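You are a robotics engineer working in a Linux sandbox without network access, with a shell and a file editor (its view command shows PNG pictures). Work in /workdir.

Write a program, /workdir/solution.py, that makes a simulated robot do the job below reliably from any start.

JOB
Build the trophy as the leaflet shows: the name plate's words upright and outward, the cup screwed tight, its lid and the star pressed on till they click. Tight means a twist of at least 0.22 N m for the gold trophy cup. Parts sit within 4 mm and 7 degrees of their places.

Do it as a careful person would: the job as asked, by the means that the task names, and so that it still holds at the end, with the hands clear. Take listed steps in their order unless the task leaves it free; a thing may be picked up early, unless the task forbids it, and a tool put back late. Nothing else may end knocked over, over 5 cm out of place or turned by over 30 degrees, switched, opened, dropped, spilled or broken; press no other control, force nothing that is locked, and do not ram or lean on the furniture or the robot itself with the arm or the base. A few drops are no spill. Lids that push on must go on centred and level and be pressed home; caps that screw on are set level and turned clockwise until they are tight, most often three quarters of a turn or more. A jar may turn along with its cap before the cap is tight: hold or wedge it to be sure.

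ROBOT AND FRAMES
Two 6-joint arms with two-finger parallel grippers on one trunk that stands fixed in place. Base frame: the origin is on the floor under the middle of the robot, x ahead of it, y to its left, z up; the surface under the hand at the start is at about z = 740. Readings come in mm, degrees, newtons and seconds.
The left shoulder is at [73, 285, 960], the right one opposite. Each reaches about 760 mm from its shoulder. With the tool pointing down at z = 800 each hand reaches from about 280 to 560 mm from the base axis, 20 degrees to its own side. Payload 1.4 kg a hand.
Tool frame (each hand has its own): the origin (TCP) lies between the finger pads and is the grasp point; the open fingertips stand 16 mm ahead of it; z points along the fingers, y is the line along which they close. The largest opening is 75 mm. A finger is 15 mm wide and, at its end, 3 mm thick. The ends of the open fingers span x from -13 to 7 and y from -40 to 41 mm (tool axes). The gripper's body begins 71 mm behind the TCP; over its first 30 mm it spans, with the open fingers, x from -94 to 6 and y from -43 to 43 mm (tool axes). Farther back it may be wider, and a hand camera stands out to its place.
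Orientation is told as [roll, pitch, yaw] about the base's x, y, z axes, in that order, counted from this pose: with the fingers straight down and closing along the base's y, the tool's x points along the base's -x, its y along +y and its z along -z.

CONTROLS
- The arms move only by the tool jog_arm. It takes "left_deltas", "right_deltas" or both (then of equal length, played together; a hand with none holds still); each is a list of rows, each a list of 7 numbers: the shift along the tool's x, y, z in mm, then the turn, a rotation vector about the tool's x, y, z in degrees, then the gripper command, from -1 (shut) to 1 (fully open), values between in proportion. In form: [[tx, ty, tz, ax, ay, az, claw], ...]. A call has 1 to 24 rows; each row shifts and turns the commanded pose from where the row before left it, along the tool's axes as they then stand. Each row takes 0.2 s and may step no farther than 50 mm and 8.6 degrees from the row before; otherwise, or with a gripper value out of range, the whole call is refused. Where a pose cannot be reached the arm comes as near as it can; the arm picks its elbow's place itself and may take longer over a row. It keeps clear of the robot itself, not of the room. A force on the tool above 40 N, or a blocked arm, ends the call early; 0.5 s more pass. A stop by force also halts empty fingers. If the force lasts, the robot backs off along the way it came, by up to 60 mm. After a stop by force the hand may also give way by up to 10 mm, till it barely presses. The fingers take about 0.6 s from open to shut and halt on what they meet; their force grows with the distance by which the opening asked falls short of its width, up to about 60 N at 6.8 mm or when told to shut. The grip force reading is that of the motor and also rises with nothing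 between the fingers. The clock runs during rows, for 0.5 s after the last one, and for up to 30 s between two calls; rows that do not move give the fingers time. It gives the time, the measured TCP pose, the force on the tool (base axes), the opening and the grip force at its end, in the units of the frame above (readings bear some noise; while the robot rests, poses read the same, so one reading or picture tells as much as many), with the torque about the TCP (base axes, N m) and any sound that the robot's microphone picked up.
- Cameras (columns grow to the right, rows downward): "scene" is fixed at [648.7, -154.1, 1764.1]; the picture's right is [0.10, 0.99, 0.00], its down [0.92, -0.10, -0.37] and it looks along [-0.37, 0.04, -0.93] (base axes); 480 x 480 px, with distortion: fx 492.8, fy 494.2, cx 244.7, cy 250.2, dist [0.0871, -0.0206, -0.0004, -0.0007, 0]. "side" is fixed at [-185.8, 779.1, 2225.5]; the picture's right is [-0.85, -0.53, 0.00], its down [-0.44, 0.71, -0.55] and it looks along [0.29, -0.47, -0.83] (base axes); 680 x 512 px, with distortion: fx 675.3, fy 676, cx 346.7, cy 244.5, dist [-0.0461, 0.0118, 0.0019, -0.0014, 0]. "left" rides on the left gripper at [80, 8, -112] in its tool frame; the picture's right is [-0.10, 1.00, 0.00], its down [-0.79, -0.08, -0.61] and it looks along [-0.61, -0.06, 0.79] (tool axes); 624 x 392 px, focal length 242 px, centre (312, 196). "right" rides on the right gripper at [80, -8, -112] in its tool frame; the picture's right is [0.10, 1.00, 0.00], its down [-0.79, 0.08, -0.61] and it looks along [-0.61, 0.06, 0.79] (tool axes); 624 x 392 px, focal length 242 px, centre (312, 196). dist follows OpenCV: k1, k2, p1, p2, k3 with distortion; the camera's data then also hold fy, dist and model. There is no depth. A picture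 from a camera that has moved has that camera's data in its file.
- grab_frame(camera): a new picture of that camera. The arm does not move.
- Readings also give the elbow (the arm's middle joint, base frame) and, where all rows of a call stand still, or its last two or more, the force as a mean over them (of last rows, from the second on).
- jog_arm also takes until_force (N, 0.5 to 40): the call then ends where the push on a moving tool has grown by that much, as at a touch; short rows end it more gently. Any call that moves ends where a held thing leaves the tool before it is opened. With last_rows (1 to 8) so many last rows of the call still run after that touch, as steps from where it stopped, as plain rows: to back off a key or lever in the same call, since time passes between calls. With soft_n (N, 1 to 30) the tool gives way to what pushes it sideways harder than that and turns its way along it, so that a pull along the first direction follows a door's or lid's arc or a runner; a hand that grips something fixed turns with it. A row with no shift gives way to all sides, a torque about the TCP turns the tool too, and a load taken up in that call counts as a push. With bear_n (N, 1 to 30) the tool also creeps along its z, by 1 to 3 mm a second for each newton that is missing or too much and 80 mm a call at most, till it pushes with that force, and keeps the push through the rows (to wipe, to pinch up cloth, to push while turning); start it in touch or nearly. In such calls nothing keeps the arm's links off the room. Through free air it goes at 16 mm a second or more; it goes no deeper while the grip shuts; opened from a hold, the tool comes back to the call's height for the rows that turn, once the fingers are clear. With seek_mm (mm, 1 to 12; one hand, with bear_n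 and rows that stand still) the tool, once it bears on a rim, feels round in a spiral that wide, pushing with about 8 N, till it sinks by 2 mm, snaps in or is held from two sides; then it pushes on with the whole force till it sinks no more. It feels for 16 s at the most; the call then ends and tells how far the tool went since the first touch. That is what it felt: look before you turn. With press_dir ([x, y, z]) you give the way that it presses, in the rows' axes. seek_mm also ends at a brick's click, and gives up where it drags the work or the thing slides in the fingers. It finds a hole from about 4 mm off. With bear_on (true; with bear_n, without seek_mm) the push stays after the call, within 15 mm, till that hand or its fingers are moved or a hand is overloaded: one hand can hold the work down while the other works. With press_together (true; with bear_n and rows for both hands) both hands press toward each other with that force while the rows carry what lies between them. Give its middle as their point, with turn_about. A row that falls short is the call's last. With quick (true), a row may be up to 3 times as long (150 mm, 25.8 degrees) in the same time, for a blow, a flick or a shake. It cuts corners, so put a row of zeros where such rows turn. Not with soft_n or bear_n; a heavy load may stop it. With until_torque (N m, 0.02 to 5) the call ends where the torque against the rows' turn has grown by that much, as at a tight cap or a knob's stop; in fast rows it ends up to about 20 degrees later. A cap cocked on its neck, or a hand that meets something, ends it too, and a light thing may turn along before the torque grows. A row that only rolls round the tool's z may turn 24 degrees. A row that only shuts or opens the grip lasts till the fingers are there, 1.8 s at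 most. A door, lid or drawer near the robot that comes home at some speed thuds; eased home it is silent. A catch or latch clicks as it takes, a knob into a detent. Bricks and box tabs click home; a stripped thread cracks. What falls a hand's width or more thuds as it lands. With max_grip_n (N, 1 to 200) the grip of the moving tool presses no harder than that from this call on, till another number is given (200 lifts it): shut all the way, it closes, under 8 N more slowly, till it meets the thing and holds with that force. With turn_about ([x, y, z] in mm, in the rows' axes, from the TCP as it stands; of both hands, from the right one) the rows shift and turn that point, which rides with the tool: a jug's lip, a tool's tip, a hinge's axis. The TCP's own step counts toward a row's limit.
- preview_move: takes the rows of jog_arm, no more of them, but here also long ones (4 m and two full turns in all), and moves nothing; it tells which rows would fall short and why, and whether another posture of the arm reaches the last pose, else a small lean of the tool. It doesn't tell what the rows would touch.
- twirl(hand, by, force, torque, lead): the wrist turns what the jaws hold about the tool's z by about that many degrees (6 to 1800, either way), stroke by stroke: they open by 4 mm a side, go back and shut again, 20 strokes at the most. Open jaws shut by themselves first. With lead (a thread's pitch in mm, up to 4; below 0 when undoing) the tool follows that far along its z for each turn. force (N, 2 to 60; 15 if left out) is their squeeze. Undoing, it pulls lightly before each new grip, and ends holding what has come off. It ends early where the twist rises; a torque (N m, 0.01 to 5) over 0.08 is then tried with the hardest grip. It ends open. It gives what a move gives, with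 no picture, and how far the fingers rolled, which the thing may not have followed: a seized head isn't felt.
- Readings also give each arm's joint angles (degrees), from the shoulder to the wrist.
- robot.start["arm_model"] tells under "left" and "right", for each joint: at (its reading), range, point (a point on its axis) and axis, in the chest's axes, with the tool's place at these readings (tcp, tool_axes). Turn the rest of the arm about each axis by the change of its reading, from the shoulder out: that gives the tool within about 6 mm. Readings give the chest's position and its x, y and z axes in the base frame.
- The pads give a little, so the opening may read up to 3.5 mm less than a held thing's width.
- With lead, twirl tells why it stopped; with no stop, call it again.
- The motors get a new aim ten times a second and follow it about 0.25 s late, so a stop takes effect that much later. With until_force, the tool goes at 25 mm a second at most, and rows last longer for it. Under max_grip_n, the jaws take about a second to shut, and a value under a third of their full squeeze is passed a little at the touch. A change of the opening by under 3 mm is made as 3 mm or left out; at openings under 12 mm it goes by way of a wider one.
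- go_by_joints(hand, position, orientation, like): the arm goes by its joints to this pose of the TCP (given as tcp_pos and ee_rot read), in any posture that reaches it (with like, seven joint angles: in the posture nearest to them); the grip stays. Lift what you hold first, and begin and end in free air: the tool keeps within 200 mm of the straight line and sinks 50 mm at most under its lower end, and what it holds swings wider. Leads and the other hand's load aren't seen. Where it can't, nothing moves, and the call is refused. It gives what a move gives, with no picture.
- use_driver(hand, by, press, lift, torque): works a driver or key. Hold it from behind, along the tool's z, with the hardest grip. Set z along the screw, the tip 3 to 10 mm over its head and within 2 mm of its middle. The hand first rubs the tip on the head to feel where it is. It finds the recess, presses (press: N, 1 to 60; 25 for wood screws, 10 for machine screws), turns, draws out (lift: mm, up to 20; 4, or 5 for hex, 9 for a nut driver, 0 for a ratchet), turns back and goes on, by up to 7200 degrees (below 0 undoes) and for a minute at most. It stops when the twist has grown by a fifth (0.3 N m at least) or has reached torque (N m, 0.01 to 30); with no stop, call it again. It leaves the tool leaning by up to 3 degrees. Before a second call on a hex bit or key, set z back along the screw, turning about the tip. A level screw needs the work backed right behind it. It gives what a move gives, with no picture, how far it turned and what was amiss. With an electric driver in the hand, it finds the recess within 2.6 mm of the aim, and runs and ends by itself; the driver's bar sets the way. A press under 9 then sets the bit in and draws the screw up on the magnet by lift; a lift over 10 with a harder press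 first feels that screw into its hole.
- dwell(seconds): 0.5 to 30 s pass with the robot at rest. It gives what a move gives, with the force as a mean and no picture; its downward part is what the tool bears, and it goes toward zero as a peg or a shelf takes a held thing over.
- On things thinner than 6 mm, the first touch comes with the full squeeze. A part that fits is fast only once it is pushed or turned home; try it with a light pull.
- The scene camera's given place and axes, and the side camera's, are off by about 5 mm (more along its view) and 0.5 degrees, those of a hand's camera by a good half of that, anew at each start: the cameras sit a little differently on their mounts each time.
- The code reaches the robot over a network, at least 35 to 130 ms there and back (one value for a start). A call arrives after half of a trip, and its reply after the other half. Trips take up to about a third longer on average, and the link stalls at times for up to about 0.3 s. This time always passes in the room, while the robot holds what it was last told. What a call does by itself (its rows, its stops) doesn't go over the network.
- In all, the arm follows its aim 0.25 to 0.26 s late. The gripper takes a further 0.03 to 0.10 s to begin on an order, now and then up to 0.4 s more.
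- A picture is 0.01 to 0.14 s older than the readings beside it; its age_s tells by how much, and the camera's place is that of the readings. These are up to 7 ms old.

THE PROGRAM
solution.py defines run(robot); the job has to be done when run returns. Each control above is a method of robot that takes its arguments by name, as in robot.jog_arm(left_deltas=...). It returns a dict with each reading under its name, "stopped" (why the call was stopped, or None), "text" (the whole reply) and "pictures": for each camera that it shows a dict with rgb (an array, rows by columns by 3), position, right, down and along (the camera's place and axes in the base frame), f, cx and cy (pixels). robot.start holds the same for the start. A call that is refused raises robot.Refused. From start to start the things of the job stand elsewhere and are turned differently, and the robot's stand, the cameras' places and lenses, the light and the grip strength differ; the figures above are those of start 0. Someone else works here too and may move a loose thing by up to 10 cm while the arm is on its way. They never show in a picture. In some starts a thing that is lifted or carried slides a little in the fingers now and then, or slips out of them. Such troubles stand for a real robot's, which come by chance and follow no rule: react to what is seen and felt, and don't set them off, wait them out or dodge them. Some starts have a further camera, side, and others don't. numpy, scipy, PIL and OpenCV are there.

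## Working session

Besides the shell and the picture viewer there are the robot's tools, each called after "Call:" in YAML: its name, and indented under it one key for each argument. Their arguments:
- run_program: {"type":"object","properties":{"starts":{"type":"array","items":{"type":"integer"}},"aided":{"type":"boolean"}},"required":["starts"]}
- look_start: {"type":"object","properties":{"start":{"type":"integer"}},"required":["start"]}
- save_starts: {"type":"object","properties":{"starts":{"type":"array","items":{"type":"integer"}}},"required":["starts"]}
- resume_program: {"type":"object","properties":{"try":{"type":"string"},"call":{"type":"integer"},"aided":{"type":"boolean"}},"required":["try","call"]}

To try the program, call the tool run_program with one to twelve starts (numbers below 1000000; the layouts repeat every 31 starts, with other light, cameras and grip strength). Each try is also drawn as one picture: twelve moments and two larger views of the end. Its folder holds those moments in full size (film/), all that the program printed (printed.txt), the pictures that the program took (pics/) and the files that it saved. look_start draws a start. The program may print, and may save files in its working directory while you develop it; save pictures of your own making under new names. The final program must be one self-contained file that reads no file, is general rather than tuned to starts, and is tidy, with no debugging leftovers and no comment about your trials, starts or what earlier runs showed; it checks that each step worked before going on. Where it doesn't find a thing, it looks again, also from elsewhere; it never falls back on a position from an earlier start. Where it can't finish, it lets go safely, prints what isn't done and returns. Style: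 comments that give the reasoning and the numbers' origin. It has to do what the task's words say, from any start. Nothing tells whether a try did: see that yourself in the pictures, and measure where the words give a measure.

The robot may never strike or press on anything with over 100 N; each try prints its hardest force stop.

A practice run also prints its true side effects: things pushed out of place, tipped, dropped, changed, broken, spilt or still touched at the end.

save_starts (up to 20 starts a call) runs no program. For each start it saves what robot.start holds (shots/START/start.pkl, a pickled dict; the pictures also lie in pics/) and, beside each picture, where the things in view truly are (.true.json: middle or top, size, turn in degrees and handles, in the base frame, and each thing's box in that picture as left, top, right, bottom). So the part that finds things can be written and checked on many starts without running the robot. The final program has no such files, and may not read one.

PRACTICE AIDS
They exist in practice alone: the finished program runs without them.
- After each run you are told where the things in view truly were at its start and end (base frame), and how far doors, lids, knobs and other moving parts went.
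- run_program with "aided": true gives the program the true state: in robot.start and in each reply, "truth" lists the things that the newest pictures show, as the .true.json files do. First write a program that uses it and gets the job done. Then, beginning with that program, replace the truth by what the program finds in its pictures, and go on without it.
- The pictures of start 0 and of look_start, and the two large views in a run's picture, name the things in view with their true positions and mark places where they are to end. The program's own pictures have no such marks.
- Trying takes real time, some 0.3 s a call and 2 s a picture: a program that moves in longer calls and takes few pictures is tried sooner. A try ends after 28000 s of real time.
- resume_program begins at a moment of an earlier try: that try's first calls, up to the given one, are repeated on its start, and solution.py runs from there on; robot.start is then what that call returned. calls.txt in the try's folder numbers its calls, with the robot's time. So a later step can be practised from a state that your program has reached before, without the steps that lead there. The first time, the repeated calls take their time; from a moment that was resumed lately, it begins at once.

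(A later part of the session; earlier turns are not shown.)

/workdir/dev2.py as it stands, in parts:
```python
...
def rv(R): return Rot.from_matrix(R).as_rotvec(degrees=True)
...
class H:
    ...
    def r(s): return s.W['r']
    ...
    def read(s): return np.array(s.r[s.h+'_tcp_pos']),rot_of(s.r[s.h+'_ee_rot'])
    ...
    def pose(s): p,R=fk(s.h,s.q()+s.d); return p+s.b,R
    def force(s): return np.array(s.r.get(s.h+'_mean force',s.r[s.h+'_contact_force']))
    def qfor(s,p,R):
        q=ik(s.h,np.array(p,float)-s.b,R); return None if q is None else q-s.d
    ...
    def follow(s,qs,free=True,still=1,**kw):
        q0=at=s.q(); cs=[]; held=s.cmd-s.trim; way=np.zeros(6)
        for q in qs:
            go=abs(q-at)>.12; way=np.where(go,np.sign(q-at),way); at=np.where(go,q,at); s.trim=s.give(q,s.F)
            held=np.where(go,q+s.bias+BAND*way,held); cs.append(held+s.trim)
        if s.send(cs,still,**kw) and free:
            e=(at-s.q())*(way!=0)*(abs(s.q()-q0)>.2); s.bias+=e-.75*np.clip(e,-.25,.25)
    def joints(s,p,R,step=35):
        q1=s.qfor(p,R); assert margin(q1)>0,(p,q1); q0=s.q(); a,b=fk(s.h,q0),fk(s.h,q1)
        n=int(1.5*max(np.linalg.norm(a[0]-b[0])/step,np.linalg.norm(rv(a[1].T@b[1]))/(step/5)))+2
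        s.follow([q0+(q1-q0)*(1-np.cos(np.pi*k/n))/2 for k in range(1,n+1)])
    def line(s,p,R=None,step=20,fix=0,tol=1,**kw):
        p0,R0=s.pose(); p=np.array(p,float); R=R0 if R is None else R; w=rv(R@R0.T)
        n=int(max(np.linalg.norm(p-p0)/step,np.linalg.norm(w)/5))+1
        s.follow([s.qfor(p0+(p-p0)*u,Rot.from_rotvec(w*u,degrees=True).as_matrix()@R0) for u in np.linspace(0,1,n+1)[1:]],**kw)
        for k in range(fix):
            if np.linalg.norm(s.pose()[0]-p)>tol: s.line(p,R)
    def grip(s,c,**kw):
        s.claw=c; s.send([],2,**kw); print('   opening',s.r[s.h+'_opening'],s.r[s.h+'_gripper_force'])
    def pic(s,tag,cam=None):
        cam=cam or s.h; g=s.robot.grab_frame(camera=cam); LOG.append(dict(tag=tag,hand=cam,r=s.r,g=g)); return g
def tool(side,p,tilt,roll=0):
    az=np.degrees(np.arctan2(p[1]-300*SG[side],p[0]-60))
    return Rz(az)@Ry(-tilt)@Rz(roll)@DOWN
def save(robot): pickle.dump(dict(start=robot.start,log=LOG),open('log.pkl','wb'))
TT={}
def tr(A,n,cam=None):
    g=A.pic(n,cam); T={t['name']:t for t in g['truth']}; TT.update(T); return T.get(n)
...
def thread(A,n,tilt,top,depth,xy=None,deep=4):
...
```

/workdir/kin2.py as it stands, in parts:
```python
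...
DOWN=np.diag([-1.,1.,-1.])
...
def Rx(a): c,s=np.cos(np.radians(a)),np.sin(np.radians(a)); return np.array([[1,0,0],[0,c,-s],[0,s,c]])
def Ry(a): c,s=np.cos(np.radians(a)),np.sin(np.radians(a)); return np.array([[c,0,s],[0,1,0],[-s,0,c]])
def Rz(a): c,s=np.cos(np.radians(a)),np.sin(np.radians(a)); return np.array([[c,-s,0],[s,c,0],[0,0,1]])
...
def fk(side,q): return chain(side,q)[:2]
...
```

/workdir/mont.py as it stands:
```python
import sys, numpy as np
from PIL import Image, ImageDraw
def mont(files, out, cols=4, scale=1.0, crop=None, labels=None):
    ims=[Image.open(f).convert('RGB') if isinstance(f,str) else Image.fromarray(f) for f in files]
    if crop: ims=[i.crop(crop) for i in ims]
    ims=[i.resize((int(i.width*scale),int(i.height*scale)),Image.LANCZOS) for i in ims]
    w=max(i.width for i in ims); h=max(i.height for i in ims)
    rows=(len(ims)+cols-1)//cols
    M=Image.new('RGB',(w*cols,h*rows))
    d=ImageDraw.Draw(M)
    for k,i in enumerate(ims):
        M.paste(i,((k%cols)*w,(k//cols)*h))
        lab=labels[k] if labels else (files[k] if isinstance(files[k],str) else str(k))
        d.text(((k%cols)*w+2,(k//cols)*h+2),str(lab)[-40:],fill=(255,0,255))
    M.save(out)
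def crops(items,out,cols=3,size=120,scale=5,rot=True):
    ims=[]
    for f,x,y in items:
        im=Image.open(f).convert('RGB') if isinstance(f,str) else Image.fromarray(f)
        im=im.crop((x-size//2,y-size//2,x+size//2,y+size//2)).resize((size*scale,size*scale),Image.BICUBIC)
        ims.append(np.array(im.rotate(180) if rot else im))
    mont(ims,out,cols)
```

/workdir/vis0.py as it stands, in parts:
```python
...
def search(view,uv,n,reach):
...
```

```bash
cd /workdir && grep -v opening runs/018_start0/printed.txt | cut -c1-140 | head -22
```

```text
   a 35 lag6 1.37 T 0.1 [-1.4 -0.7  0.4] [-0.4 -1.5 -1.3] 929.0 -179.0 -139.0
   a 25 lag6 1.06 T 0.13 [-2.1 -1.2  0.9] [-0.   1.  -1.7] 929.0 171.0 -141.0
   a 15 lag6 1.75 T 0.14 [-0.8 -1.1  2.5] [ 1.   0.7 -1.7] 929.0 162.0 -144.0
   a 5 lag6 1.78 T 0.13 [-0.8 -0.1  0.8] [ 0.4 -0.  -1.4] 929.0 152.0 -144.0
   a -5 lag6 1.63 T 0.13 [ 0.5 -0.8  0.6] [ 1.5 -1.  -1. ] 929.0 141.0 -148.0
   a -15 lag6 1.57 T 0.14 [2.7 1.9 4.1] [ 0.8 -0.9 -1.1] 929.0 131.0 -153.0
   a -25 lag6 1.68 T 0.16 [2.5 1.  4.5] [ 0.2 -0.8 -1.1] 929.0 121.0 -155.0
   a -35 lag6 1.43 T 0.07 [ 0.2 -0.5  2.1] [ 2.3 -2.  -1.2] 929.0 111.0 -161.0
   a -45 lag6 1.67 T 0.15 [-0.5  0.1  2.1] [-0.5 -1.8 -1.5] 929.0 101.0 -166.0
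   a 35 lag6 1.16 T 0.14 [-1.  -1.2  0.2] [-0.1 -1.9 -1.5] 929.0 94.0 -172.0
   a 25 lag6 1.89 T 0.19 [-0.3 -1.6  2. ] [ 0.4 -1.3 -1.5] 929.0 84.0 -174.0
   a 15 lag6 1.61 T 0.2 [-1.3 -1.6  2.2] [-0.3 -0.5 -1.6] 929.0 74.0 -178.0
   a 5 lag6 1.87 T 0.22 [-0.8 -0.2  0.1] [ 0.3 -0.1 -0.9] 928.0 64.0 176.0
   a -5 lag6 2.26 T 0.2 [ 0.5 -0.6  0.1] [ 0.9 -0.5 -0.6] 928.0 54.0 175.0
   a -15 lag6 1.25 T 0.14 [1.1 0.7 1.9] [-0.5 -0.5 -0.8] 928.0 43.0 166.0
   a -25 lag6 1.98 T 0.17 [1.9 0.4 3.6] [ 1.1 -0.8 -1.2] 928.0 34.0 161.0
   a -35 lag6 1.62 T 0.21 [1.1 0.8 2.8] [-0.3  0.4 -1.1] 928.0 23.0 153.0
   a -45 lag6 1.71 T 0.17 [-0.3 -0.4  2. ] [ 0.6 -1.  -1.3] 928.0 13.0 145.0
   a 35 lag6 2.18 T 0.21 [ 0.2 -0.9  9.8] [-0.2 -0.3 -2. ] 928.0 6.0 144.0
   a 25 lag6 2.59 T 0.32 [-0.3 -0.9  9.6] [-0.4 -0.6 -2.2] 928.0 -4.0 144.0
   a 15 lag6 2.58 T 0.29 [-1.5 -1.5  6.8] [-0.6 -0.9 -2.2] 928.0 -14.0 143.0
   a 5 lag6 2.56 T 0.33 [-1.5 -2.3  6.4] [-0.4 -1.5 -2.1] 928.0 -24.0 141.0
```

```bash
cd /workdir
tail -1 runs/018_start0/calls.txt; cat > ex12.py <<'EOF'
def run(robot):
    W={'r':robot.grab_frame(camera='scene')}; TT.update({t['name']:t for t in W['r']['truth']}); W['r']=robot.dwell(seconds=.5)
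    L=H(robot,'left',W); R=H(robot,'right',W); n='gold cup lid'
    try:
        tr(R,n); R.joints([270,-280,1010],tool('right',[270,-280],10)); tr(R,n); TT[n]['centre'][1]-=3
        c=np.array(TT[n]['centre'],float); c[2]=775; Rr=tool('right',c,5); A=R
        A.line(c+[0,0,50],Rr,fix=1); A.line(c+[0,0,8],Rr,fix=1); A.line(c,Rr,step=3,fix=1); A.grip(-1); A.line(c+[0,0,60],Rr); A.line([c[0],c[1],1030],tool('right',c,10))
        thread(R,n,5,958,4,xy=np.array(TT['gold trophy cup']['centre'][:2],float),deep=4)
        q=R.q()
        for F in range(4,37,4):
            R.F=np.array([0,0,-F]); R.follow([q],free=False,still=3); t=tr(R,n); print(F,R.force(),R.pose()[0],t['centre'],t['tilt'],TT['trophy base']['centre'],TT['trophy base']['tilt'])
        for F in (24,12,0): R.F=np.array([0,0,-F]); R.follow([q],free=False)
        R.grip(1); R.line(R.pose()[0]+[0,0,25]); print(tr(R,n))
    finally: save(robot)
EOF
cat kin2.py dev2.py ex12.py > solution.py
```

```text
416 526.1 s jog_arm
```

Call:
resume_program:
  try: "018_start0"
  call: 416
  aided: true

```text
start 0: the program ran to its end; ended at 576 s after 54 calls; force stops 0; side effects: none; picture: runs/019_start0/film.png
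truly, at the start (base frame, mm): trophy base middle [336.0, -165.0, 824.0], turned -98.0 degrees; silver name plate middle [467.0, 98.0, 763.0], turned -94.0 degrees; white marble drum middle [492.0, -93.0, 749.0], turned -76.0 degrees; gold column dish middle [357.0, -427.0, 746.0], turned -138.0 degrees; blue column middle [388.0, -14.0, 775.0], turned -54.0 degrees; silver column top middle [494.0, -198.0, 748.0], turned 39.0 degrees; gold cup stem middle [370.0, 119.0, 754.0], turned 31.0 degrees; gold trophy cup middle [231.0, -478.0, 769.0], turned -164.0 degrees; gold cup lid middle [263.0, -345.0, 755.0], turned -144.0 degrees; red star middle [226.0, 285.0, 746.0], turned -9.0 degrees; parts stand middle [466.0, 73.0, 747.0], turned -94.0 degrees; leaflet middle [663.0, -20.0, 873.0], turned -90.0 degrees
truly, at the end (base frame, mm): trophy base middle [276.0, -104.0, 824.0], turned 36.0 degrees; silver name plate middle [467.0, 98.0, 763.0], turned -94.0 degrees; white marble drum middle [274.0, -102.0, 779.0], turned 74.0 degrees; gold column dish middle [274.0, -102.0, 794.0], turned 62.0 degrees; blue column middle [274.0, -102.0, 827.0], turned 71.0 degrees; silver column top middle [274.0, -102.0, 864.0], turned 179.0 degrees; gold cup stem middle [274.0, -102.0, 885.0], turned 117.0 degrees; gold trophy cup middle [274.0, -102.0, 928.0], turned -146.0 degrees; gold cup lid middle [274.0, -102.0, 967.0], turned -87.0 degrees; red star middle [226.0, 285.0, 746.0], turned -9.0 degrees; parts stand middle [466.0, 73.0, 747.0], turned -94.0 degrees; leaflet middle [663.0, -20.0, 873.0], turned -90.0 degrees
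   opening 14.6 60.2
gold cup lid [array([-1.1, -6.4, 39.2]), array([-0.1, -6.3, 40.8]), array([ 0.2, -5.4, 40.7])] 1
  tap (0, 0) [1.9 0.3 7.9] [-0.5  0.7 -3. ] [1.5 0.3 1.7] [274.0, -102.0, 970.0] 1
  in [-0.2  0.8 -4.4] [0.1 0.  0.1] [274.0, -102.0, 970.0] 1
4 [-0.9 -0.3  4.1] [ 274.4 -106.8  992. ] [274.0, -102.0, 968.0] 1 [276.0, -104.0, 824.0] 0
8 [-0.3 -0.5  2.3] [ 274.3 -106.8  992.6] [274.0, -102.0, 968.0] 1 [276.0, -104.0, 824.0] 0
12 [-0.5 -0.2  3.9] [ 274.4 -106.9  992.1] [274.0, -102.0, 968.0] 1 [276.0, -104.0, 824.0] 0
16 [ 0.5 -0.3  8.8] [ 273.4 -105.6  991.5] [274.0, -102.0, 968.0] 1 [276.0, -104.0, 824.0] 0
20 [-0.2  0.3 12.5] [ 274.5 -107.3  991.1] [274.0, -102.0, 967.0] 1 [276.0, -104.0, 824.0] 0
24 [ 0.5 -0.3 15.5] [ 273.2 -105.5  990.6] [274.0, -102.0, 967.0] 1 [276.0, -104.0, 824.0] 0
   TEXT heard: snap
28 [-0.5 -0.5 18.3] [ 274.1 -107.1  989. ] [274.0, -102.0, 967.0] 0 [276.0, -104.0, 824.0] 0
32 [-0.4 -0.1 22.4] [ 274.1 -107.2  988.5] [274.0, -102.0, 966.0] 0 [276.0, -104.0, 824.0] 0
36 [-0.7 -0.3 24.4] [ 274.1 -107.   987.5] [274.0, -102.0, 966.0] 0 [276.0, -104.0, 824.0] 0
   opening 75.0 0.1
{'name': 'gold cup lid', 'centre': [274.0, -102.0, 967.0], 'size': [56.0, 56.0, 30.0], 'yaw': -87.0, 'tilt': 0, 'foot_top_z': [952.0, 982.0]}
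```

```bash
cd /workdir
tail -1 runs/019_start0/calls.txt; python3 -c "
import pickle
D=pickle.load(open('runs/010_start0/log.pkl','rb'))
from mont import crops
import numpy as np
L=D['log']
im=lambda i:L[i]['g']['pictures'][L[i]['hand']]['rgb']
crops([(im(17),305,120),(im(18),312,165),(im(19),312,165),(im(11),312,130),(im(12),312,170),(im(13),312,170)],'tmp/a.png',3,130,4)
D=pickle.load(open('runs/019_start0/log.pkl','rb'));print([ (k,e['r'][k]) for e in D['log'] for k in e['r'] if 'hear' in k or 'sound' in k])
"
```

```text
470 575.6 s grab_frame
[('heard', 'snap')]
```

View /workdir/tmp/a.png

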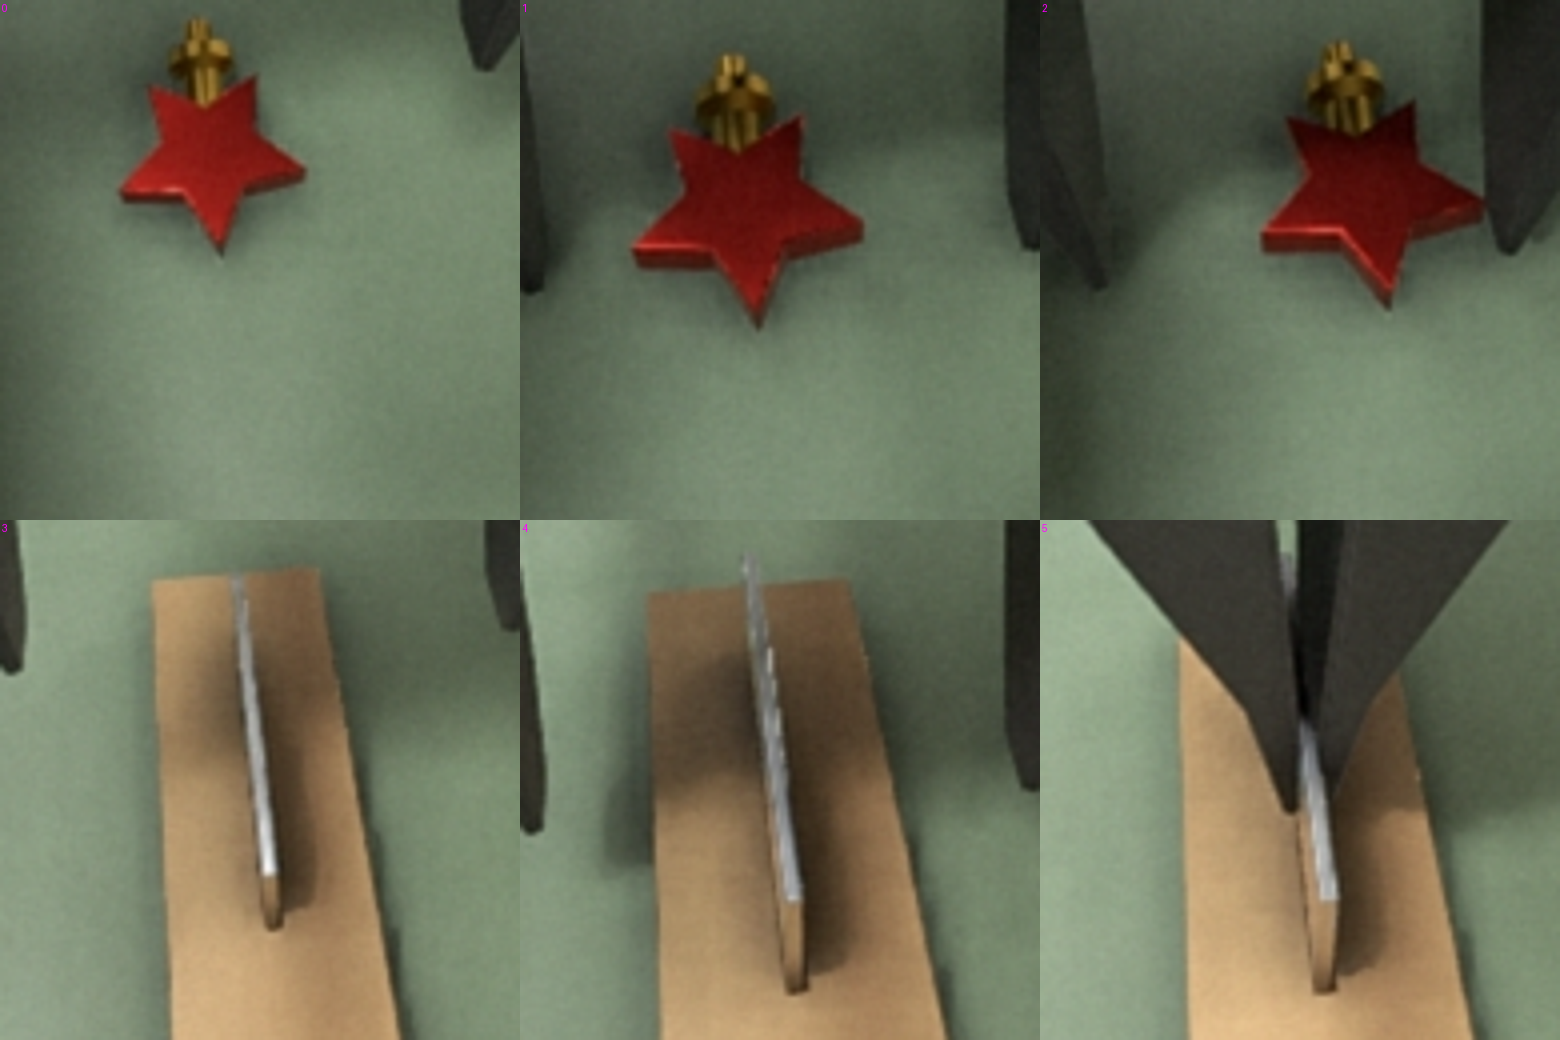

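```bash
cd /workdir && cat > ex13.py <<'EOF'
def run(robot):
    W={'r':robot.grab_frame(camera='scene')}; TT.update({t['name']:t for t in W['r']['truth']}); W['r']=robot.dwell(seconds=.5)
    L=H(robot,'left',W); R=H(robot,'right',W); n='red star'; A=L
    try:
        R.joints([250,-400,1020],tool('right',[250,-400],10))
        tr(L,n); t=TT[n]; a=-(Rz(t['yaw'])@[0,1,0]); c=np.array(t['centre'],float)+a*1.5; c[2]=757.5
        Rr=np.c_[-a,np.cross([0,0,-1],-a),[0,0,-1]]; print(c,A.qfor(c,Rr))
        A.joints(c+[0,0,150],Rr); A.line(c+[0,0,50],Rr,fix=1); A.pic('star'); A.line(c+[0,0,8],Rr,fix=1); A.line(c,Rr,step=3,fix=1); A.pic('star'); A.grip(-1); print(tr(A,n),A.pose()[0]); A.line(c+[0,0,60],Rr,step=10); print(tr(A,n),A.pose()[0])
        A.line(c+[0,0,200],Rr)
        xy=np.array(TT['gold cup lid']['centre'][:2],float); Rh=tool('left',xy,90)
        A.joints([450,200,1060],tool('left',[450,200],60),step=20); A.joints(np.r_[xy,1060],Rh,step=20)
        for k in range(3):
            t=tr(A,n); off=A.pose()[0]-t['centre']+[0,0,24.5]; print(t,off); A.line(np.r_[xy,982+[20,8,8][k]]+off,Rh)
        G=np.r_[xy,982]+off; deep=4
        for k,d in enumerate([(0,0),(0,0),(1.2,0),(-1.2,0),(0,1.2),(0,-1.2),(0,0),(2,2),(-2,2),(2,-2),(-2,-2)]):
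            g=G+[*d,0]; A.line(g+[0,0,7],Rh,fix=2); e0=A.pose()[0]-g
            A.line(g-[0,0,deep],Rh,step=2.5,free=False); e=A.pose()[0]-g; t=tr(A,n)
            print('  tap',d,e0,e,A.force(),t['centre'],t['tilt'],t['yaw'])
            if t['centre'][2]<1004.5: break
        q=A.q()
        for F in range(4,37,4):
            A.F=np.array([0,0,-F]); A.follow([q],free=False,still=3); t=tr(A,n); print(F,A.force(),A.pose()[0],t['centre'],t['tilt'],TT['gold cup lid']['centre'],TT['gold cup lid']['tilt'])
            if A.r.get('heard'): break
        for F in (F*.6,F*.3,0): A.F=np.array([0,0,-F]); A.follow([q],free=False)
        A.grip(1); A.line(A.pose()[0]-Rh[:,2]*40); print(tr(A,n))
    finally: save(robot)
EOF
cat kin2.py dev2.py ex13.py > solution.py
```

```text
(no output)
```

Call:
resume_program:
  try: "019_start0"
  call: 470
  aided: true

```text
start 0: the program crashed; ended at 621 s after 27 calls; force stops 0; side effects: none; picture: runs/020_start0/film.png
truly, at the start (base frame, mm): trophy base middle [336.0, -165.0, 824.0], turned -98.0 degrees; silver name plate middle [467.0, 98.0, 763.0], turned -94.0 degrees; white marble drum middle [492.0, -93.0, 749.0], turned -76.0 degrees; gold column dish middle [357.0, -427.0, 746.0], turned -138.0 degrees; blue column middle [388.0, -14.0, 775.0], turned -54.0 degrees; silver column top middle [494.0, -198.0, 748.0], turned 39.0 degrees; gold cup stem middle [370.0, 119.0, 754.0], turned 31.0 degrees; gold trophy cup middle [231.0, -478.0, 769.0], turned -164.0 degrees; gold cup lid middle [263.0, -345.0, 755.0], turned -144.0 degrees; red star middle [226.0, 285.0, 746.0], turned -9.0 degrees; parts stand middle [466.0, 73.0, 747.0], turned -94.0 degrees; leaflet middle [663.0, -20.0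, 873.0], turned -90.0 degrees
truly, at the end (base frame, mm): trophy base middle [276.0, -104.0, 824.0], turned 36.0 degrees; silver name plate middle [467.0, 98.0, 763.0], turned -94.0 degrees; white marble drum middle [274.0, -102.0, 779.0], turned 74.0 degrees; gold column dish middle [274.0, -102.0, 794.0], turned 62.0 degrees; blue column middle [274.0, -102.0, 827.0], turned 71.0 degrees; silver column top middle [274.0, -102.0, 864.0], turned 179.0 degrees; gold cup stem middle [274.0, -102.0, 885.0], turned 117.0 degrees; gold trophy cup middle [274.0, -102.0, 928.0], turned -146.0 degrees; gold cup lid middle [274.0, -102.0, 967.0], turned -87.0 degrees; red star middle [226.0, 285.0, 746.0], turned -9.0 degrees; parts stand middle [466.0, 73.0, 747.0], turned -94.0 degrees
[225.8 283.5 757.5] [ 18.4  12.9 155.4  14.9  88.8 -79.2]
   opening 0.0 43.8
{'name': 'red star', 'centre': [226.0, 285.0, 746.0], 'size': [36.0, 14.0, 49.0], 'yaw': -9.0, 'tilt': 95, 'foot_top_z': [736.0, 756.0]} [222.7 283.5 823.9]
{'name': 'red star', 'centre': [226.0, 285.0, 746.0], 'size': [36.0, 14.0, 49.0], 'yaw': -9.0, 'tilt': 95, 'foot_top_z': [736.0, 756.0]} [253.1 272.4 847.9]
{'name': 'red star', 'centre': [226.0, 285.0, 746.0], 'size': [36.0, 14.0, 49.0], 'yaw': -9.0, 'tilt': 95, 'foot_top_z': [736.0, 756.0]} [  50.9 -297.7  395.9]
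Traceback (most recent call last):
  File "solution.py", line 131, in run
    t=tr(A,n); off=A.pose()[0]-t['centre']+[0,0,24.5]; print(t,off); A.line(np.r_[xy,982+[20,8,8][k]]+off,Rh)
                                                                     ~~~~~~^^^^^^^^^^^^^^^^^^^^^^^^^^^^^^^^^^
  File "solution.py", line 86, in line
    s.follow([s.qfor(p0+(p-p0)*u,Rot.from_rotvec(w*u,degrees=True).as_matrix()@R0) for u in np.linspace(0,1,n+1)[1:]],**kw)
    ~~~~~~~~^^^^^^^^^^^^^^^^^^^^^^^^^^^^^^^^^^^^^^^^^^^^^^^^^^^^^^^^^^^^^^^^^^^^^^^^^^^^^^^^^^^^^^^^^^^^^^^^^^^^^^^^^^^^^^^
  File "solution.py", line 75, in follow
    go=abs(q-at)>.12; way=np.where(go,np.sign(q-at),way); at=np.where(go,q,at); s.trim=s.give(q,s.F)
           ~^~~
TypeError: unsupported operand type(s) for -: 'NoneType' and 'float'
```

```bash
cd /workdir && head -8 runs/020_start0/printed.txt | cut -c1-220
```

```text
[225.8 283.5 757.5] [ 18.4  12.9 155.4  14.9  88.8 -79.2]
   opening 0.0 43.8
{'name': 'red star', 'centre': [226.0, 285.0, 746.0], 'size': [36.0, 14.0, 49.0], 'yaw': -9.0, 'tilt': 95, 'foot_top_z': [736.0, 756.0]} [222.7 283.5 823.9]
{'name': 'red star', 'centre': [226.0, 285.0, 746.0], 'size': [36.0, 14.0, 49.0], 'yaw': -9.0, 'tilt': 95, 'foot_top_z': [736.0, 756.0]} [253.1 272.4 847.9]
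{'name': 'red star', 'centre': [226.0, 285.0, 746.0], 'size': [36.0, 14.0, 49.0], 'yaw': -9.0, 'tilt': 95, 'foot_top_z': [736.0, 756.0]} [  50.9 -297.7  395.9]
Traceback (most recent call last):
```

```bash
cd /workdir && python3 -c "
import pickle
D=pickle.load(open('runs/020_start0/log.pkl','rb'))
for e in D['log'][:4]: print(e['r']['text'][:420].replace('\n',' | '),e['r']['stopped'])
from mont import mont
import numpy as np
mont([np.rot90(e['g']['pictures'][e['hand']]['rgb'],2) for e in D['log'][1:3]],'tmp/a.png',2,1.2)
"; ls runs/020_start0/film
```

```text
clock: 582.4 | left_tcp_pos: [279.1, 326.3, 1010.4] | left_ee_rot: [-1.6, -17.1, 9.3] | left_contact_force: [0.3, 1.0, 0.8] | left_torque: [-0.02, 0.0, 0.02] | left_opening: 75.0 | left_gripper_force: 0.0 | left_joint angles: [-8.0, -17.0, 0.0, 111.5, 68.4, 88.8, 1.3] | left_elbow: [2.9, 292.1, 1212.0] | right_tcp_pos: [249.3, -410.2, 1024.5] | right_ee_rot: [-0.2, -15.9, -28.0] | right_contact_force: [1.6, -0.9, 1.6] | right_torque: [-0.03 None
clock: 591.3 | left_tcp_pos: [226.8, 285.2, 816.0] | left_ee_rot: [-3.8, -0.7, -97.9] | left_contact_force: [-0.2, 0.6, 1.4] | left_torque: [-0.01, 0.01, -0.04] | left_opening: 75.0 | left_gripper_force: 0.1 | left_joint angles: [18.6, -4.9, 0.0, 150.1, 38.5, 88.6, -79.4] | left_elbow: [57.1, 301.0, 1223.1] | left hand out of reach, approached as far as the arm can: row 1 (row 1: the arm would meet the robot's body; short by 15.0 mm a None
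clock: 600.1 | left_tcp_pos: [225.6, 286.1, 817.9] | left_ee_rot: [-4.2, -0.4, -98.0] | left_contact_force: [-0.7, 0.3, 1.4] | left_torque: [0.05, 0.01, 0.03] | left_opening: 75.0 | left_gripper_force: 0.0 | left_joint angles: [18.7, -5.2, 0.0, 149.8, 39.5, 88.8, -79.3] | left_elbow: [56.0, 301.1, 1223.1] | left hand out of reach, approached as far as the arm can: row 1 (row 1: the arm would meet the robot's body; short by 11.0 mm and None
clock: 601.7 | left_tcp_pos: [225.1, 286.0, 816.8] | left_ee_rot: [-4.2, -0.4, -98.0] | left_contact_force: [-0.1, -0.8, 0.8] | left_mean force: [0.11, -0.1, 0.32] | left_torque: [-0.02, 0.01, 0.04] | left_opening: 0.0 | left_gripper_force: 43.8 | left_joint angles: [18.8, -5.2, 0.0, 150.1, 39.1, 88.9, -79.3] | left_elbow: [56.0, 301.1, 1223.1] | right_tcp_pos: [248.8, -410.2, 1024.2] | right_ee_rot: [-0.1, -15.8, -28.1] | right_contact_for None
00_525s.png
01_525s.png
02_553s.png
03_553s.png
04_553s.png
05_576s.png
06_576s.png
07_610s.png
08_610s.png
09_610s.png
10_621s.png
11_621s.png
```

View /workdir/runs/020_start0/film.png

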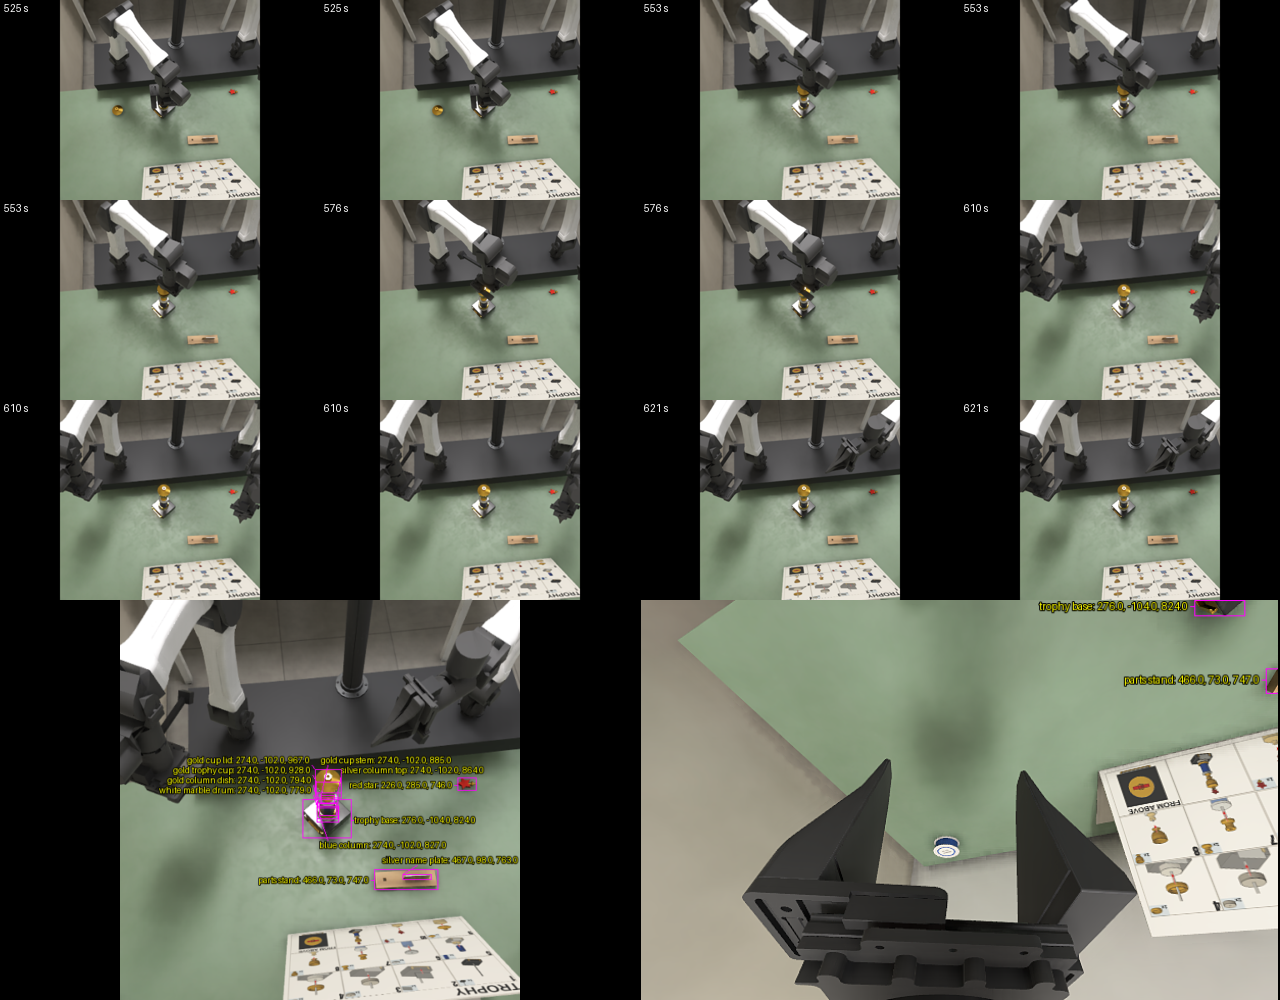

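```bash
cd /workdir && cat > ex14.py <<'EOF'
import re
def run(robot):
    W={'r':robot.start}; L=H(robot,'left',W); R=H(robot,'right',W); out=[]
    R.joints([300,-380,1020],tool('right',[300,-380],20)); L.joints([330,250,1020],tool('left',[330,250],20))
    def prev(A,poses):
        P=[fk(A.h,A.cmd)]+poses
        return robot.preview_move(**{A.h+'_deltas':[list(map(float,[*a[1].T@(b[0]-a[0]),*rv(a[1].T@b[1]),1])) for a,b in zip(P[:-1],P[1:])]})
    first=True
    for z in (757,830,900):
      for tilt,swing,roll in [(0,0,0),(0,0,90),(0,0,-90),(0,0,45),(-20,0,0),(20,0,0),(20,0,90),(20,0,-90),(0,30,0),(0,30,90),(0,30,-90),(40,0,0)]:
        Rr=Ry(-tilt)@Rx(swing)@Rz(roll)@DOWN
        xs=np.arange(380,160,-10.)
        r=prev(L,[(np.array([380.,300,z+60]),Rr)]+[(np.array([x,300,z]),Rr) for x in xs])
        if first: print(r.keys(),r['text']); first=False
        m=re.search(r'row (\d+): ([^;]*); short by ([\d.]+)',r['text'])
        print(z,tilt,swing,roll,(xs[int(m[1])-2]+float(m[3]),m[2]) if m else r['text'][:100])
EOF
cat kin2.py dev2.py ex14.py > solution.py
```

```text
(no output)
```

Call:
run_program:
  starts: [0]
  aided: true

```text
start 0: the program ran to its end; ended at 9 s after 40 calls; force stops 0; side effects: none; picture: runs/021_start0/film.png
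truly, at the start (base frame, mm): trophy base middle [336.0, -165.0, 824.0], turned -98.0 degrees; silver name plate middle [467.0, 98.0, 763.0], turned -94.0 degrees; white marble drum middle [492.0, -93.0, 749.0], turned -76.0 degrees; gold column dish middle [357.0, -427.0, 746.0], turned -138.0 degrees; blue column middle [388.0, -14.0, 775.0], turned -54.0 degrees; silver column top middle [494.0, -198.0, 748.0], turned 39.0 degrees; gold cup stem middle [370.0, 119.0, 754.0], turned 31.0 degrees; gold trophy cup middle [231.0, -478.0, 769.0], turned -164.0 degrees; gold cup lid middle [263.0, -345.0, 755.0], turned -144.0 degrees; red star middle [226.0, 285.0, 746.0], turned -9.0 degrees; parts stand middle [466.0, 73.0, 747.0], turned -94.0 degrees; leaflet middle [663.0, -20.0, 873.0], turned -90.0 degrees
truly, at the end (base frame, mm): trophy base middle [336.0, -165.0, 824.0], turned -98.0 degrees; silver name plate middle [467.0, 98.0, 763.0], turned -94.0 degrees; white marble drum middle [492.0, -93.0, 749.0], turned -76.0 degrees; gold column dish middle [357.0, -427.0, 746.0], turned -138.0 degrees; blue column middle [388.0, -14.0, 775.0], turned -54.0 degrees; silver column top middle [494.0, -198.0, 748.0], turned 39.0 degrees; gold cup stem middle [370.0, 119.0, 754.0], turned 31.0 degrees; gold trophy cup middle [231.0, -478.0, 769.0], turned -164.0 degrees; gold cup lid middle [263.0, -345.0, 755.0], turned -144.0 degrees; red star middle [226.0, 285.0, 746.0], turned -9.0 degrees; parts stand middle [466.0, 73.0, 747.0], turned -94.0 degrees
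grees about the base axes)
757 0 0 0 (np.float64(207.0), "the arm would meet the robot's body")
757 0 0 90 (np.float64(228.0), "the arm would meet the robot's body")
757 0 0 -90 (np.float64(227.0), "the arm would meet the robot's body")
757 0 0 45 (np.float64(213.0), "the arm would meet the robot's body")
757 -20 0 0 every row is in reach
757 20 0 0 (np.float64(304.0), "the arm would meet the robot's body")
757 20 0 90 (np.float64(247.0), "the arm would meet the robot's body")
757 20 0 -90 (np.float64(247.0), "the arm would meet the robot's body")
757 0 30 0 (np.float64(262.0), "the arm would meet the robot's body")
757 0 30 90 (np.float64(228.0), "the arm would meet the robot's body")
757 0 30 -90 (np.float64(227.0), "the arm would meet the robot's body")
757 40 0 0 (np.float64(321.0), "the arm would meet the robot's body")
830 0 0 0 (np.float64(230.0), "the arm would meet the robot's body")
830 0 0 90 (np.float64(216.0), "the arm would meet the robot's body")
830 0 0 -90 (np.float64(216.0), "the arm would meet the robot's body")
830 0 0 45 (np.float64(205.0), "the arm would meet the robot's body")
830 -20 0 0 (np.float64(185.0), "the arm would meet the robot's body")
830 20 0 0 (np.float64(248.0), "the arm would meet the robot's body")
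830 20 0 90 (np.float64(240.0), "the arm would meet the robot's body")
830 20 0 -90 (np.float64(240.0), "the arm would meet the robot's body")
830 0 30 0 (np.float64(208.0), "the arm would meet the robot's body")
830 0 30 90 (np.float64(219.0), "the arm would meet the robot's body")
830 0 30 -90 (np.float64(227.0), "the arm would meet the robot's body")
830 40 0 0 (np.float64(322.0), "the arm would meet the robot's body")
900 0 0 0 (np.float64(213.0), "the arm would meet the robot's body")
900 0 0 90 (np.float64(191.0), "the arm would meet the robot's body")
900 0 0 -90 (np.float64(191.0), "the arm would meet the robot's body")
900 0 0 45 every row is in reach
900 -20 0 0 (np.float64(193.0), 'joint 4 at its end (1 is at the shoulder)')
900 20 0 0 (np.float64(261.0), "the arm would meet the robot's body")
900 20 0 90 (np.float64(210.0), "the arm would meet the robot's body")
900 20 0 -90 (np.float64(205.0), "the arm would meet the robot's body")
900 0 30 0 (np.float64(193.0), "the arm would meet the robot's body")
900 0 30 90 (np.float64(190.0), "the arm would meet the robot's body")
900 0 30 -90 (np.float64(182.0), "the arm would meet the robot's body")
900 40 0 0 (np.float64(284.0), "the arm would meet the robot's body")
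```

```bash
cd /workdir && head -c 1500 runs/021_start0/printed.txt
```

```text
dict_keys(['stopped', 'text', 'left hand would fall short', 'truth', 'pictures']) left hand would fall short: row 20, 21, 22, 23 (row 20: the arm would meet the robot's body; short by 7.0 mm and 0.0 degrees; no clear posture reaches the last pose from here; it does with the tool turned by [0.0, 15.0, 0.0] degrees about the base axes)
757 0 0 0 (np.float64(207.0), "the arm would meet the robot's body")
757 0 0 90 (np.float64(228.0), "the arm would meet the robot's body")
757 0 0 -90 (np.float64(227.0), "the arm would meet the robot's body")
757 0 0 45 (np.float64(213.0), "the arm would meet the robot's body")
757 -20 0 0 every row is in reach
757 20 0 0 (np.float64(304.0), "the arm would meet the robot's body")
757 20 0 90 (np.float64(247.0), "the arm would meet the robot's body")
757 20 0 -90 (np.float64(247.0), "the arm would meet the robot's body")
757 0 30 0 (np.float64(262.0), "the arm would meet the robot's body")
757 0 30 90 (np.float64(228.0), "the arm would meet the robot's body")
757 0 30 -90 (np.float64(227.0), "the arm would meet the robot's body")
757 40 0 0 (np.float64(321.0), "the arm would meet the robot's body")
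830 0 0 0 (np.float64(230.0), "the arm would meet the robot's body")
830 0 0 90 (np.float64(216.0), "the arm would meet the robot's body")
830 0 0 -90 (np.float64(216.0), "the arm would meet the robot's body")
830 0 0 45 (np.float64(205.0), "the arm would meet the robot's body")
830 -20 0 0 (np.float64(185.0), "the arm would meet the robot's body")
830
```

```bash
cd /workdir
python3 - <<'EOF'
s=open('/workdir/ex13.py').read()
s=s.replace("        tr(L,n); t=TT[n];","""        tr(L,n); t=TT[n]; a=-(Rz(t['yaw'])@[0,1,0]); c=np.array(t['centre'],float)+a*1.5+[2,0,0]; c[2]=757.5; Rr=Ry(4)@np.c_[a,np.cross([0,0,-1],a),[0,0,-1]]
        A.joints(c+[30,0,150],Rr); A.grip(.3); A.line(c+[0,0,8],Rr,fix=1); A.line(c,Rr,step=3,fix=1); A.pic('star'); A.grip(-1); A.line(c+[20,0,40],Rr,step=10); print(tr(A,n),A.pose()[0])
        A.line([380,270,800],Rr); A.joints([380,270,800],Rz(0)@DOWN); A.line([380,270,759],step=4); A.grip(.3); A.line([380,270,850])
        tr(L,n); t=TT[n];""")
open('/workdir/ex13.py','w').write(s)
EOF
cat kin2.py dev2.py ex13.py > solution.py
```

```text
(no output)
```

Call:
resume_program:
  try: "019_start0"
  call: 470
  aided: true

```text
start 0: the program crashed; ended at 608 s after 21 calls; force stops 0; side effects: none; picture: runs/022_start0/film.png
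truly, at the start (base frame, mm): trophy base middle [336.0, -165.0, 824.0], turned -98.0 degrees; silver name plate middle [467.0, 98.0, 763.0], turned -94.0 degrees; white marble drum middle [492.0, -93.0, 749.0], turned -76.0 degrees; gold column dish middle [357.0, -427.0, 746.0], turned -138.0 degrees; blue column middle [388.0, -14.0, 775.0], turned -54.0 degrees; silver column top middle [494.0, -198.0, 748.0], turned 39.0 degrees; gold cup stem middle [370.0, 119.0, 754.0], turned 31.0 degrees; gold trophy cup middle [231.0, -478.0, 769.0], turned -164.0 degrees; gold cup lid middle [263.0, -345.0, 755.0], turned -144.0 degrees; red star middle [226.0, 285.0, 746.0], turned -9.0 degrees; parts stand middle [466.0, 73.0, 747.0], turned -94.0 degrees; leaflet middle [663.0, -20.0, 873.0], turned -90.0 degrees
truly, at the end (base frame, mm): trophy base middle [276.0, -104.0, 824.0], turned 36.0 degrees; silver name plate middle [467.0, 98.0, 763.0], turned -94.0 degrees; white marble drum middle [274.0, -102.0, 779.0], turned 74.0 degrees; gold column dish middle [274.0, -102.0, 794.0], turned 62.0 degrees; blue column middle [274.0, -102.0, 827.0], turned 71.0 degrees; silver column top middle [274.0, -102.0, 864.0], turned 179.0 degrees; gold cup stem middle [274.0, -102.0, 885.0], turned 117.0 degrees; gold trophy cup middle [274.0, -102.0, 928.0], turned -146.0 degrees; gold cup lid middle [274.0, -102.0, 967.0], turned -87.0 degrees; red star middle [374.0, 271.0, 746.0], turned -91.0 degrees; parts stand middle [466.0, 73.0, 747.0], turned -94.0 degrees; stock carton middle [710.0, 420.0, 785.0], turned -97.0 degrees; leaflet middle [663.0, -20.0, 873.0], turned -90.0 degrees
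   opening 49.0 0.0
   opening 21.1 59.9
{'name': 'red star', 'centre': [261.0, 281.0, 778.0], 'size': [36.0, 14.0, 49.0], 'yaw': -10.0, 'tilt': 96, 'foot_top_z': [767.0, 788.0]} [257.1 284.2 793. ]
   opening 49.0 0.2
[372.5 271.  757.5] [   5.2   27.1  130.8   25.4   88.8 -174.5]
Traceback (most recent call last):
  File "solution.py", line 129, in run
    A.joints(c+[0,0,150],Rr); A.line(c+[0,0,50],Rr,fix=1); A.pic('star'); A.line(c+[0,0,8],Rr,fix=1); A.line(c,Rr,step=3,fix=1); A.pic('star'); A.grip(-1); print(tr(A,n),A.pose()[0]); A.line(c+[0,0,60],Rr,step=10); print(tr(A,n),A.pose()[0])
    ~~~~~~~~^^^^^^^^^^^^^^^^
  File "solution.py", line 80, in joints
    q1=s.qfor(p,R); assert margin(q1)>0,(p,q1); q0=s.q(); a,b=fk(s.h,q0),fk(s.h,q1)
                           ^^^^^^^^^^^^
AssertionError: (array([372.5, 271. , 907.5]), array([   5.2,    5.7,  116.7,   60.8,   88.8, -174.5]))
```

```bash
cd /workdir && head -12 runs/022_start0/printed.txt | cut -c1-220
```

```text
   opening 49.0 0.0
   opening 21.1 59.9
{'name': 'red star', 'centre': [261.0, 281.0, 778.0], 'size': [36.0, 14.0, 49.0], 'yaw': -10.0, 'tilt': 96, 'foot_top_z': [767.0, 788.0]} [257.1 284.2 793. ]
   opening 49.0 0.2
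[372.5 271.  757.5] [   5.2   27.1  130.8   25.4   88.8 -174.5]
Traceback (most recent call last):
  File "solution.py", line 129, in run
    A.joints(c+[0,0,150],Rr); A.line(c+[0,0,50],Rr,fix=1); A.pic('star'); A.line(c+[0,0,8],Rr,fix=1); A.line(c,Rr,step=3,fix=1); A.pic('star'); A.grip(-1); print(tr(A,n),A.pose()[0]); A.line(c+[0,0,60],Rr,step=10); print
```

```bash
cd /workdir && sed -i 's/Rz(0)@DOWN); A.line(\[380,270,759\]/Rz(81)@DOWN); A.line([380,270,759]/' ex13.py && cat kin2.py dev2.py ex13.py > solution.py
```

```text
(no output)
```

Call:
resume_program:
  try: "019_start0"
  call: 470
  aided: true

```text
start 0: the program ran to its end; ended at 732 s after 135 calls; force stops 0; side effects: none; picture: runs/023_start0/film.png
truly, at the start (base frame, mm): trophy base middle [336.0, -165.0, 824.0], turned -98.0 degrees; silver name plate middle [467.0, 98.0, 763.0], turned -94.0 degrees; white marble drum middle [492.0, -93.0, 749.0], turned -76.0 degrees; gold column dish middle [357.0, -427.0, 746.0], turned -138.0 degrees; blue column middle [388.0, -14.0, 775.0], turned -54.0 degrees; silver column top middle [494.0, -198.0, 748.0], turned 39.0 degrees; gold cup stem middle [370.0, 119.0, 754.0], turned 31.0 degrees; gold trophy cup middle [231.0, -478.0, 769.0], turned -164.0 degrees; gold cup lid middle [263.0, -345.0, 755.0], turned -144.0 degrees; red star middle [226.0, 285.0, 746.0], turned -9.0 degrees; parts stand middle [466.0, 73.0, 747.0], turned -94.0 degrees; leaflet middle [663.0, -20.0, 873.0], turned -90.0 degrees
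truly, at the end (base frame, mm): trophy base middle [276.0, -104.0, 824.0], turned 36.0 degrees; silver name plate middle [467.0, 98.0, 763.0], turned -94.0 degrees; white marble drum middle [274.0, -102.0, 779.0], turned 74.0 degrees; gold column dish middle [274.0, -102.0, 794.0], turned 62.0 degrees; blue column middle [274.0, -102.0, 827.0], turned 71.0 degrees; silver column top middle [274.0, -102.0, 864.0], turned 179.0 degrees; gold cup stem middle [274.0, -102.0, 885.0], turned 117.0 degrees; gold trophy cup middle [274.0, -102.0, 928.0], turned -146.0 degrees; gold cup lid middle [274.0, -102.0, 967.0], turned -87.0 degrees; red star middle [408.0, -133.0, 746.0], turned -131.0 degrees; parts stand middle [466.0, 73.0, 747.0], turned -94.0 degrees; leaflet middle [663.0, -20.0, 873.0], turned -90.0 degrees
ap (-2, 2) [0.2 0.9 5.4] [ 1.2 -0.8 -2.4] [0.5 0.3 0.9] [274.0, -101.0, 1006.0] 17 27.0
  tap (2, -2) [0.7 0.6 6.8] [ 2.3 -1.  -2.3] [0.  0.3 1. ] [277.0, -106.0, 1006.0] 17 27.0
  tap (-2, -2) [-0.8 -1.   7.8] [ 0.2 -1.1 -2.2] [ 0.2 -0.7  1.3] [273.0, -105.0, 1006.0] 17 27.0
4 [ 0.3 -0.1  4.6] [ 270.2  -93.9 1012.4] [273.0, -105.0, 1006.0] 17 [274.0, -102.0, 967.0] 0
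   STOP stopped in row 4 (left hand): the arm was blocked; the commanded pose is now the measured one [0.5, 0.5, -0.4]
8 [ 0.2  0.  -1.3] [ 270.7  -94.5 1018.1] [273.0, -106.0, 1010.0] 17 [274.0, -102.0, 967.0] 0
   STOP stopped in row 6 (left hand): the arm was blocked; the commanded pose is now the measured one [-0.5, 0.9, -0.3]
12 [-0.3  0.5  0.1] [ 272.1  -94.5 1021.9] [274.0, -106.0, 1014.0] 17 [274.0, -102.0, 967.0] 0
   STOP stopped in row 8 (left hand): the arm was blocked; the commanded pose is now the measured one [-1.3, 0.9, 0.1]
16 [-0.2  0.5  0.9] [ 272.1  -92.6 1014. ] [274.0, -104.0, 1006.0] 17 [274.0, -102.0, 967.0] 0
   STOP stopped in row 6 (left hand): the arm was blocked; the commanded pose is now the measured one [0.7, 1.1, 1.8]
20 [ 0.1 -0.4  0.5] [ 273.1  -93.2 1014.8] [275.0, -105.0, 1006.0] 17 [274.0, -102.0, 967.0] 0
   STOP stopped in row 6 (left hand): the arm was blocked; the commanded pose is now the measured one [-0.7, 0.2, 0.7]
24 [ 0.4 -0.9 -0.4] [ 272.1  -92.4 1014.7] [275.0, -104.0, 1006.0] 17 [274.0, -102.0, 967.0] 0
   STOP stopped in row 6 (left hand): the arm was blocked; the commanded pose is now the measured one [-0.2, 1.4, 2.7]
28 [ 0.3 -1.4 -0.4] [ 273.   -91.3 1014.9] [275.0, -103.0, 1007.0] 17 [274.0, -102.0, 967.0] 0
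   STOP stopped in row 6 (left hand): the arm was blocked; the commanded pose is now the measured one [-1.4, 1.2, -0.1]
32 [0.  0.  0.3] [ 274.   -91.1 1014.7] [276.0, -102.0, 1007.0] 18 [274.0, -102.0, 967.0] 0
   STOP stopped in row 6 (left hand): the arm was blocked; the commanded pose is now the measured one [-1.4, 0.2, -1.0]
36 [-0.2 -0.3 -0.8] [ 273.9  -90.9 1014. ] [277.0, -102.0, 1005.0] 18 [274.0, -102.0, 967.0] 0
   STOP stopped in row 7 (left hand): the arm was blocked; the commanded pose is now the measured one [0.7, 0.0, -0.5]
   STOP stopped in row 4 (left hand): the arm was blocked; the commanded pose is now the measured one [-0.3, -0.4, 0.1]
   TEXT heard: thud
   opening 74.9 0.0
{'name': 'red star', 'centre': [408.0, -133.0, 746.0], 'size': [36.0, 14.0, 49.0], 'yaw': -131.0, 'tilt': 95, 'foot_top_z': [736.0, 756.0]}
```

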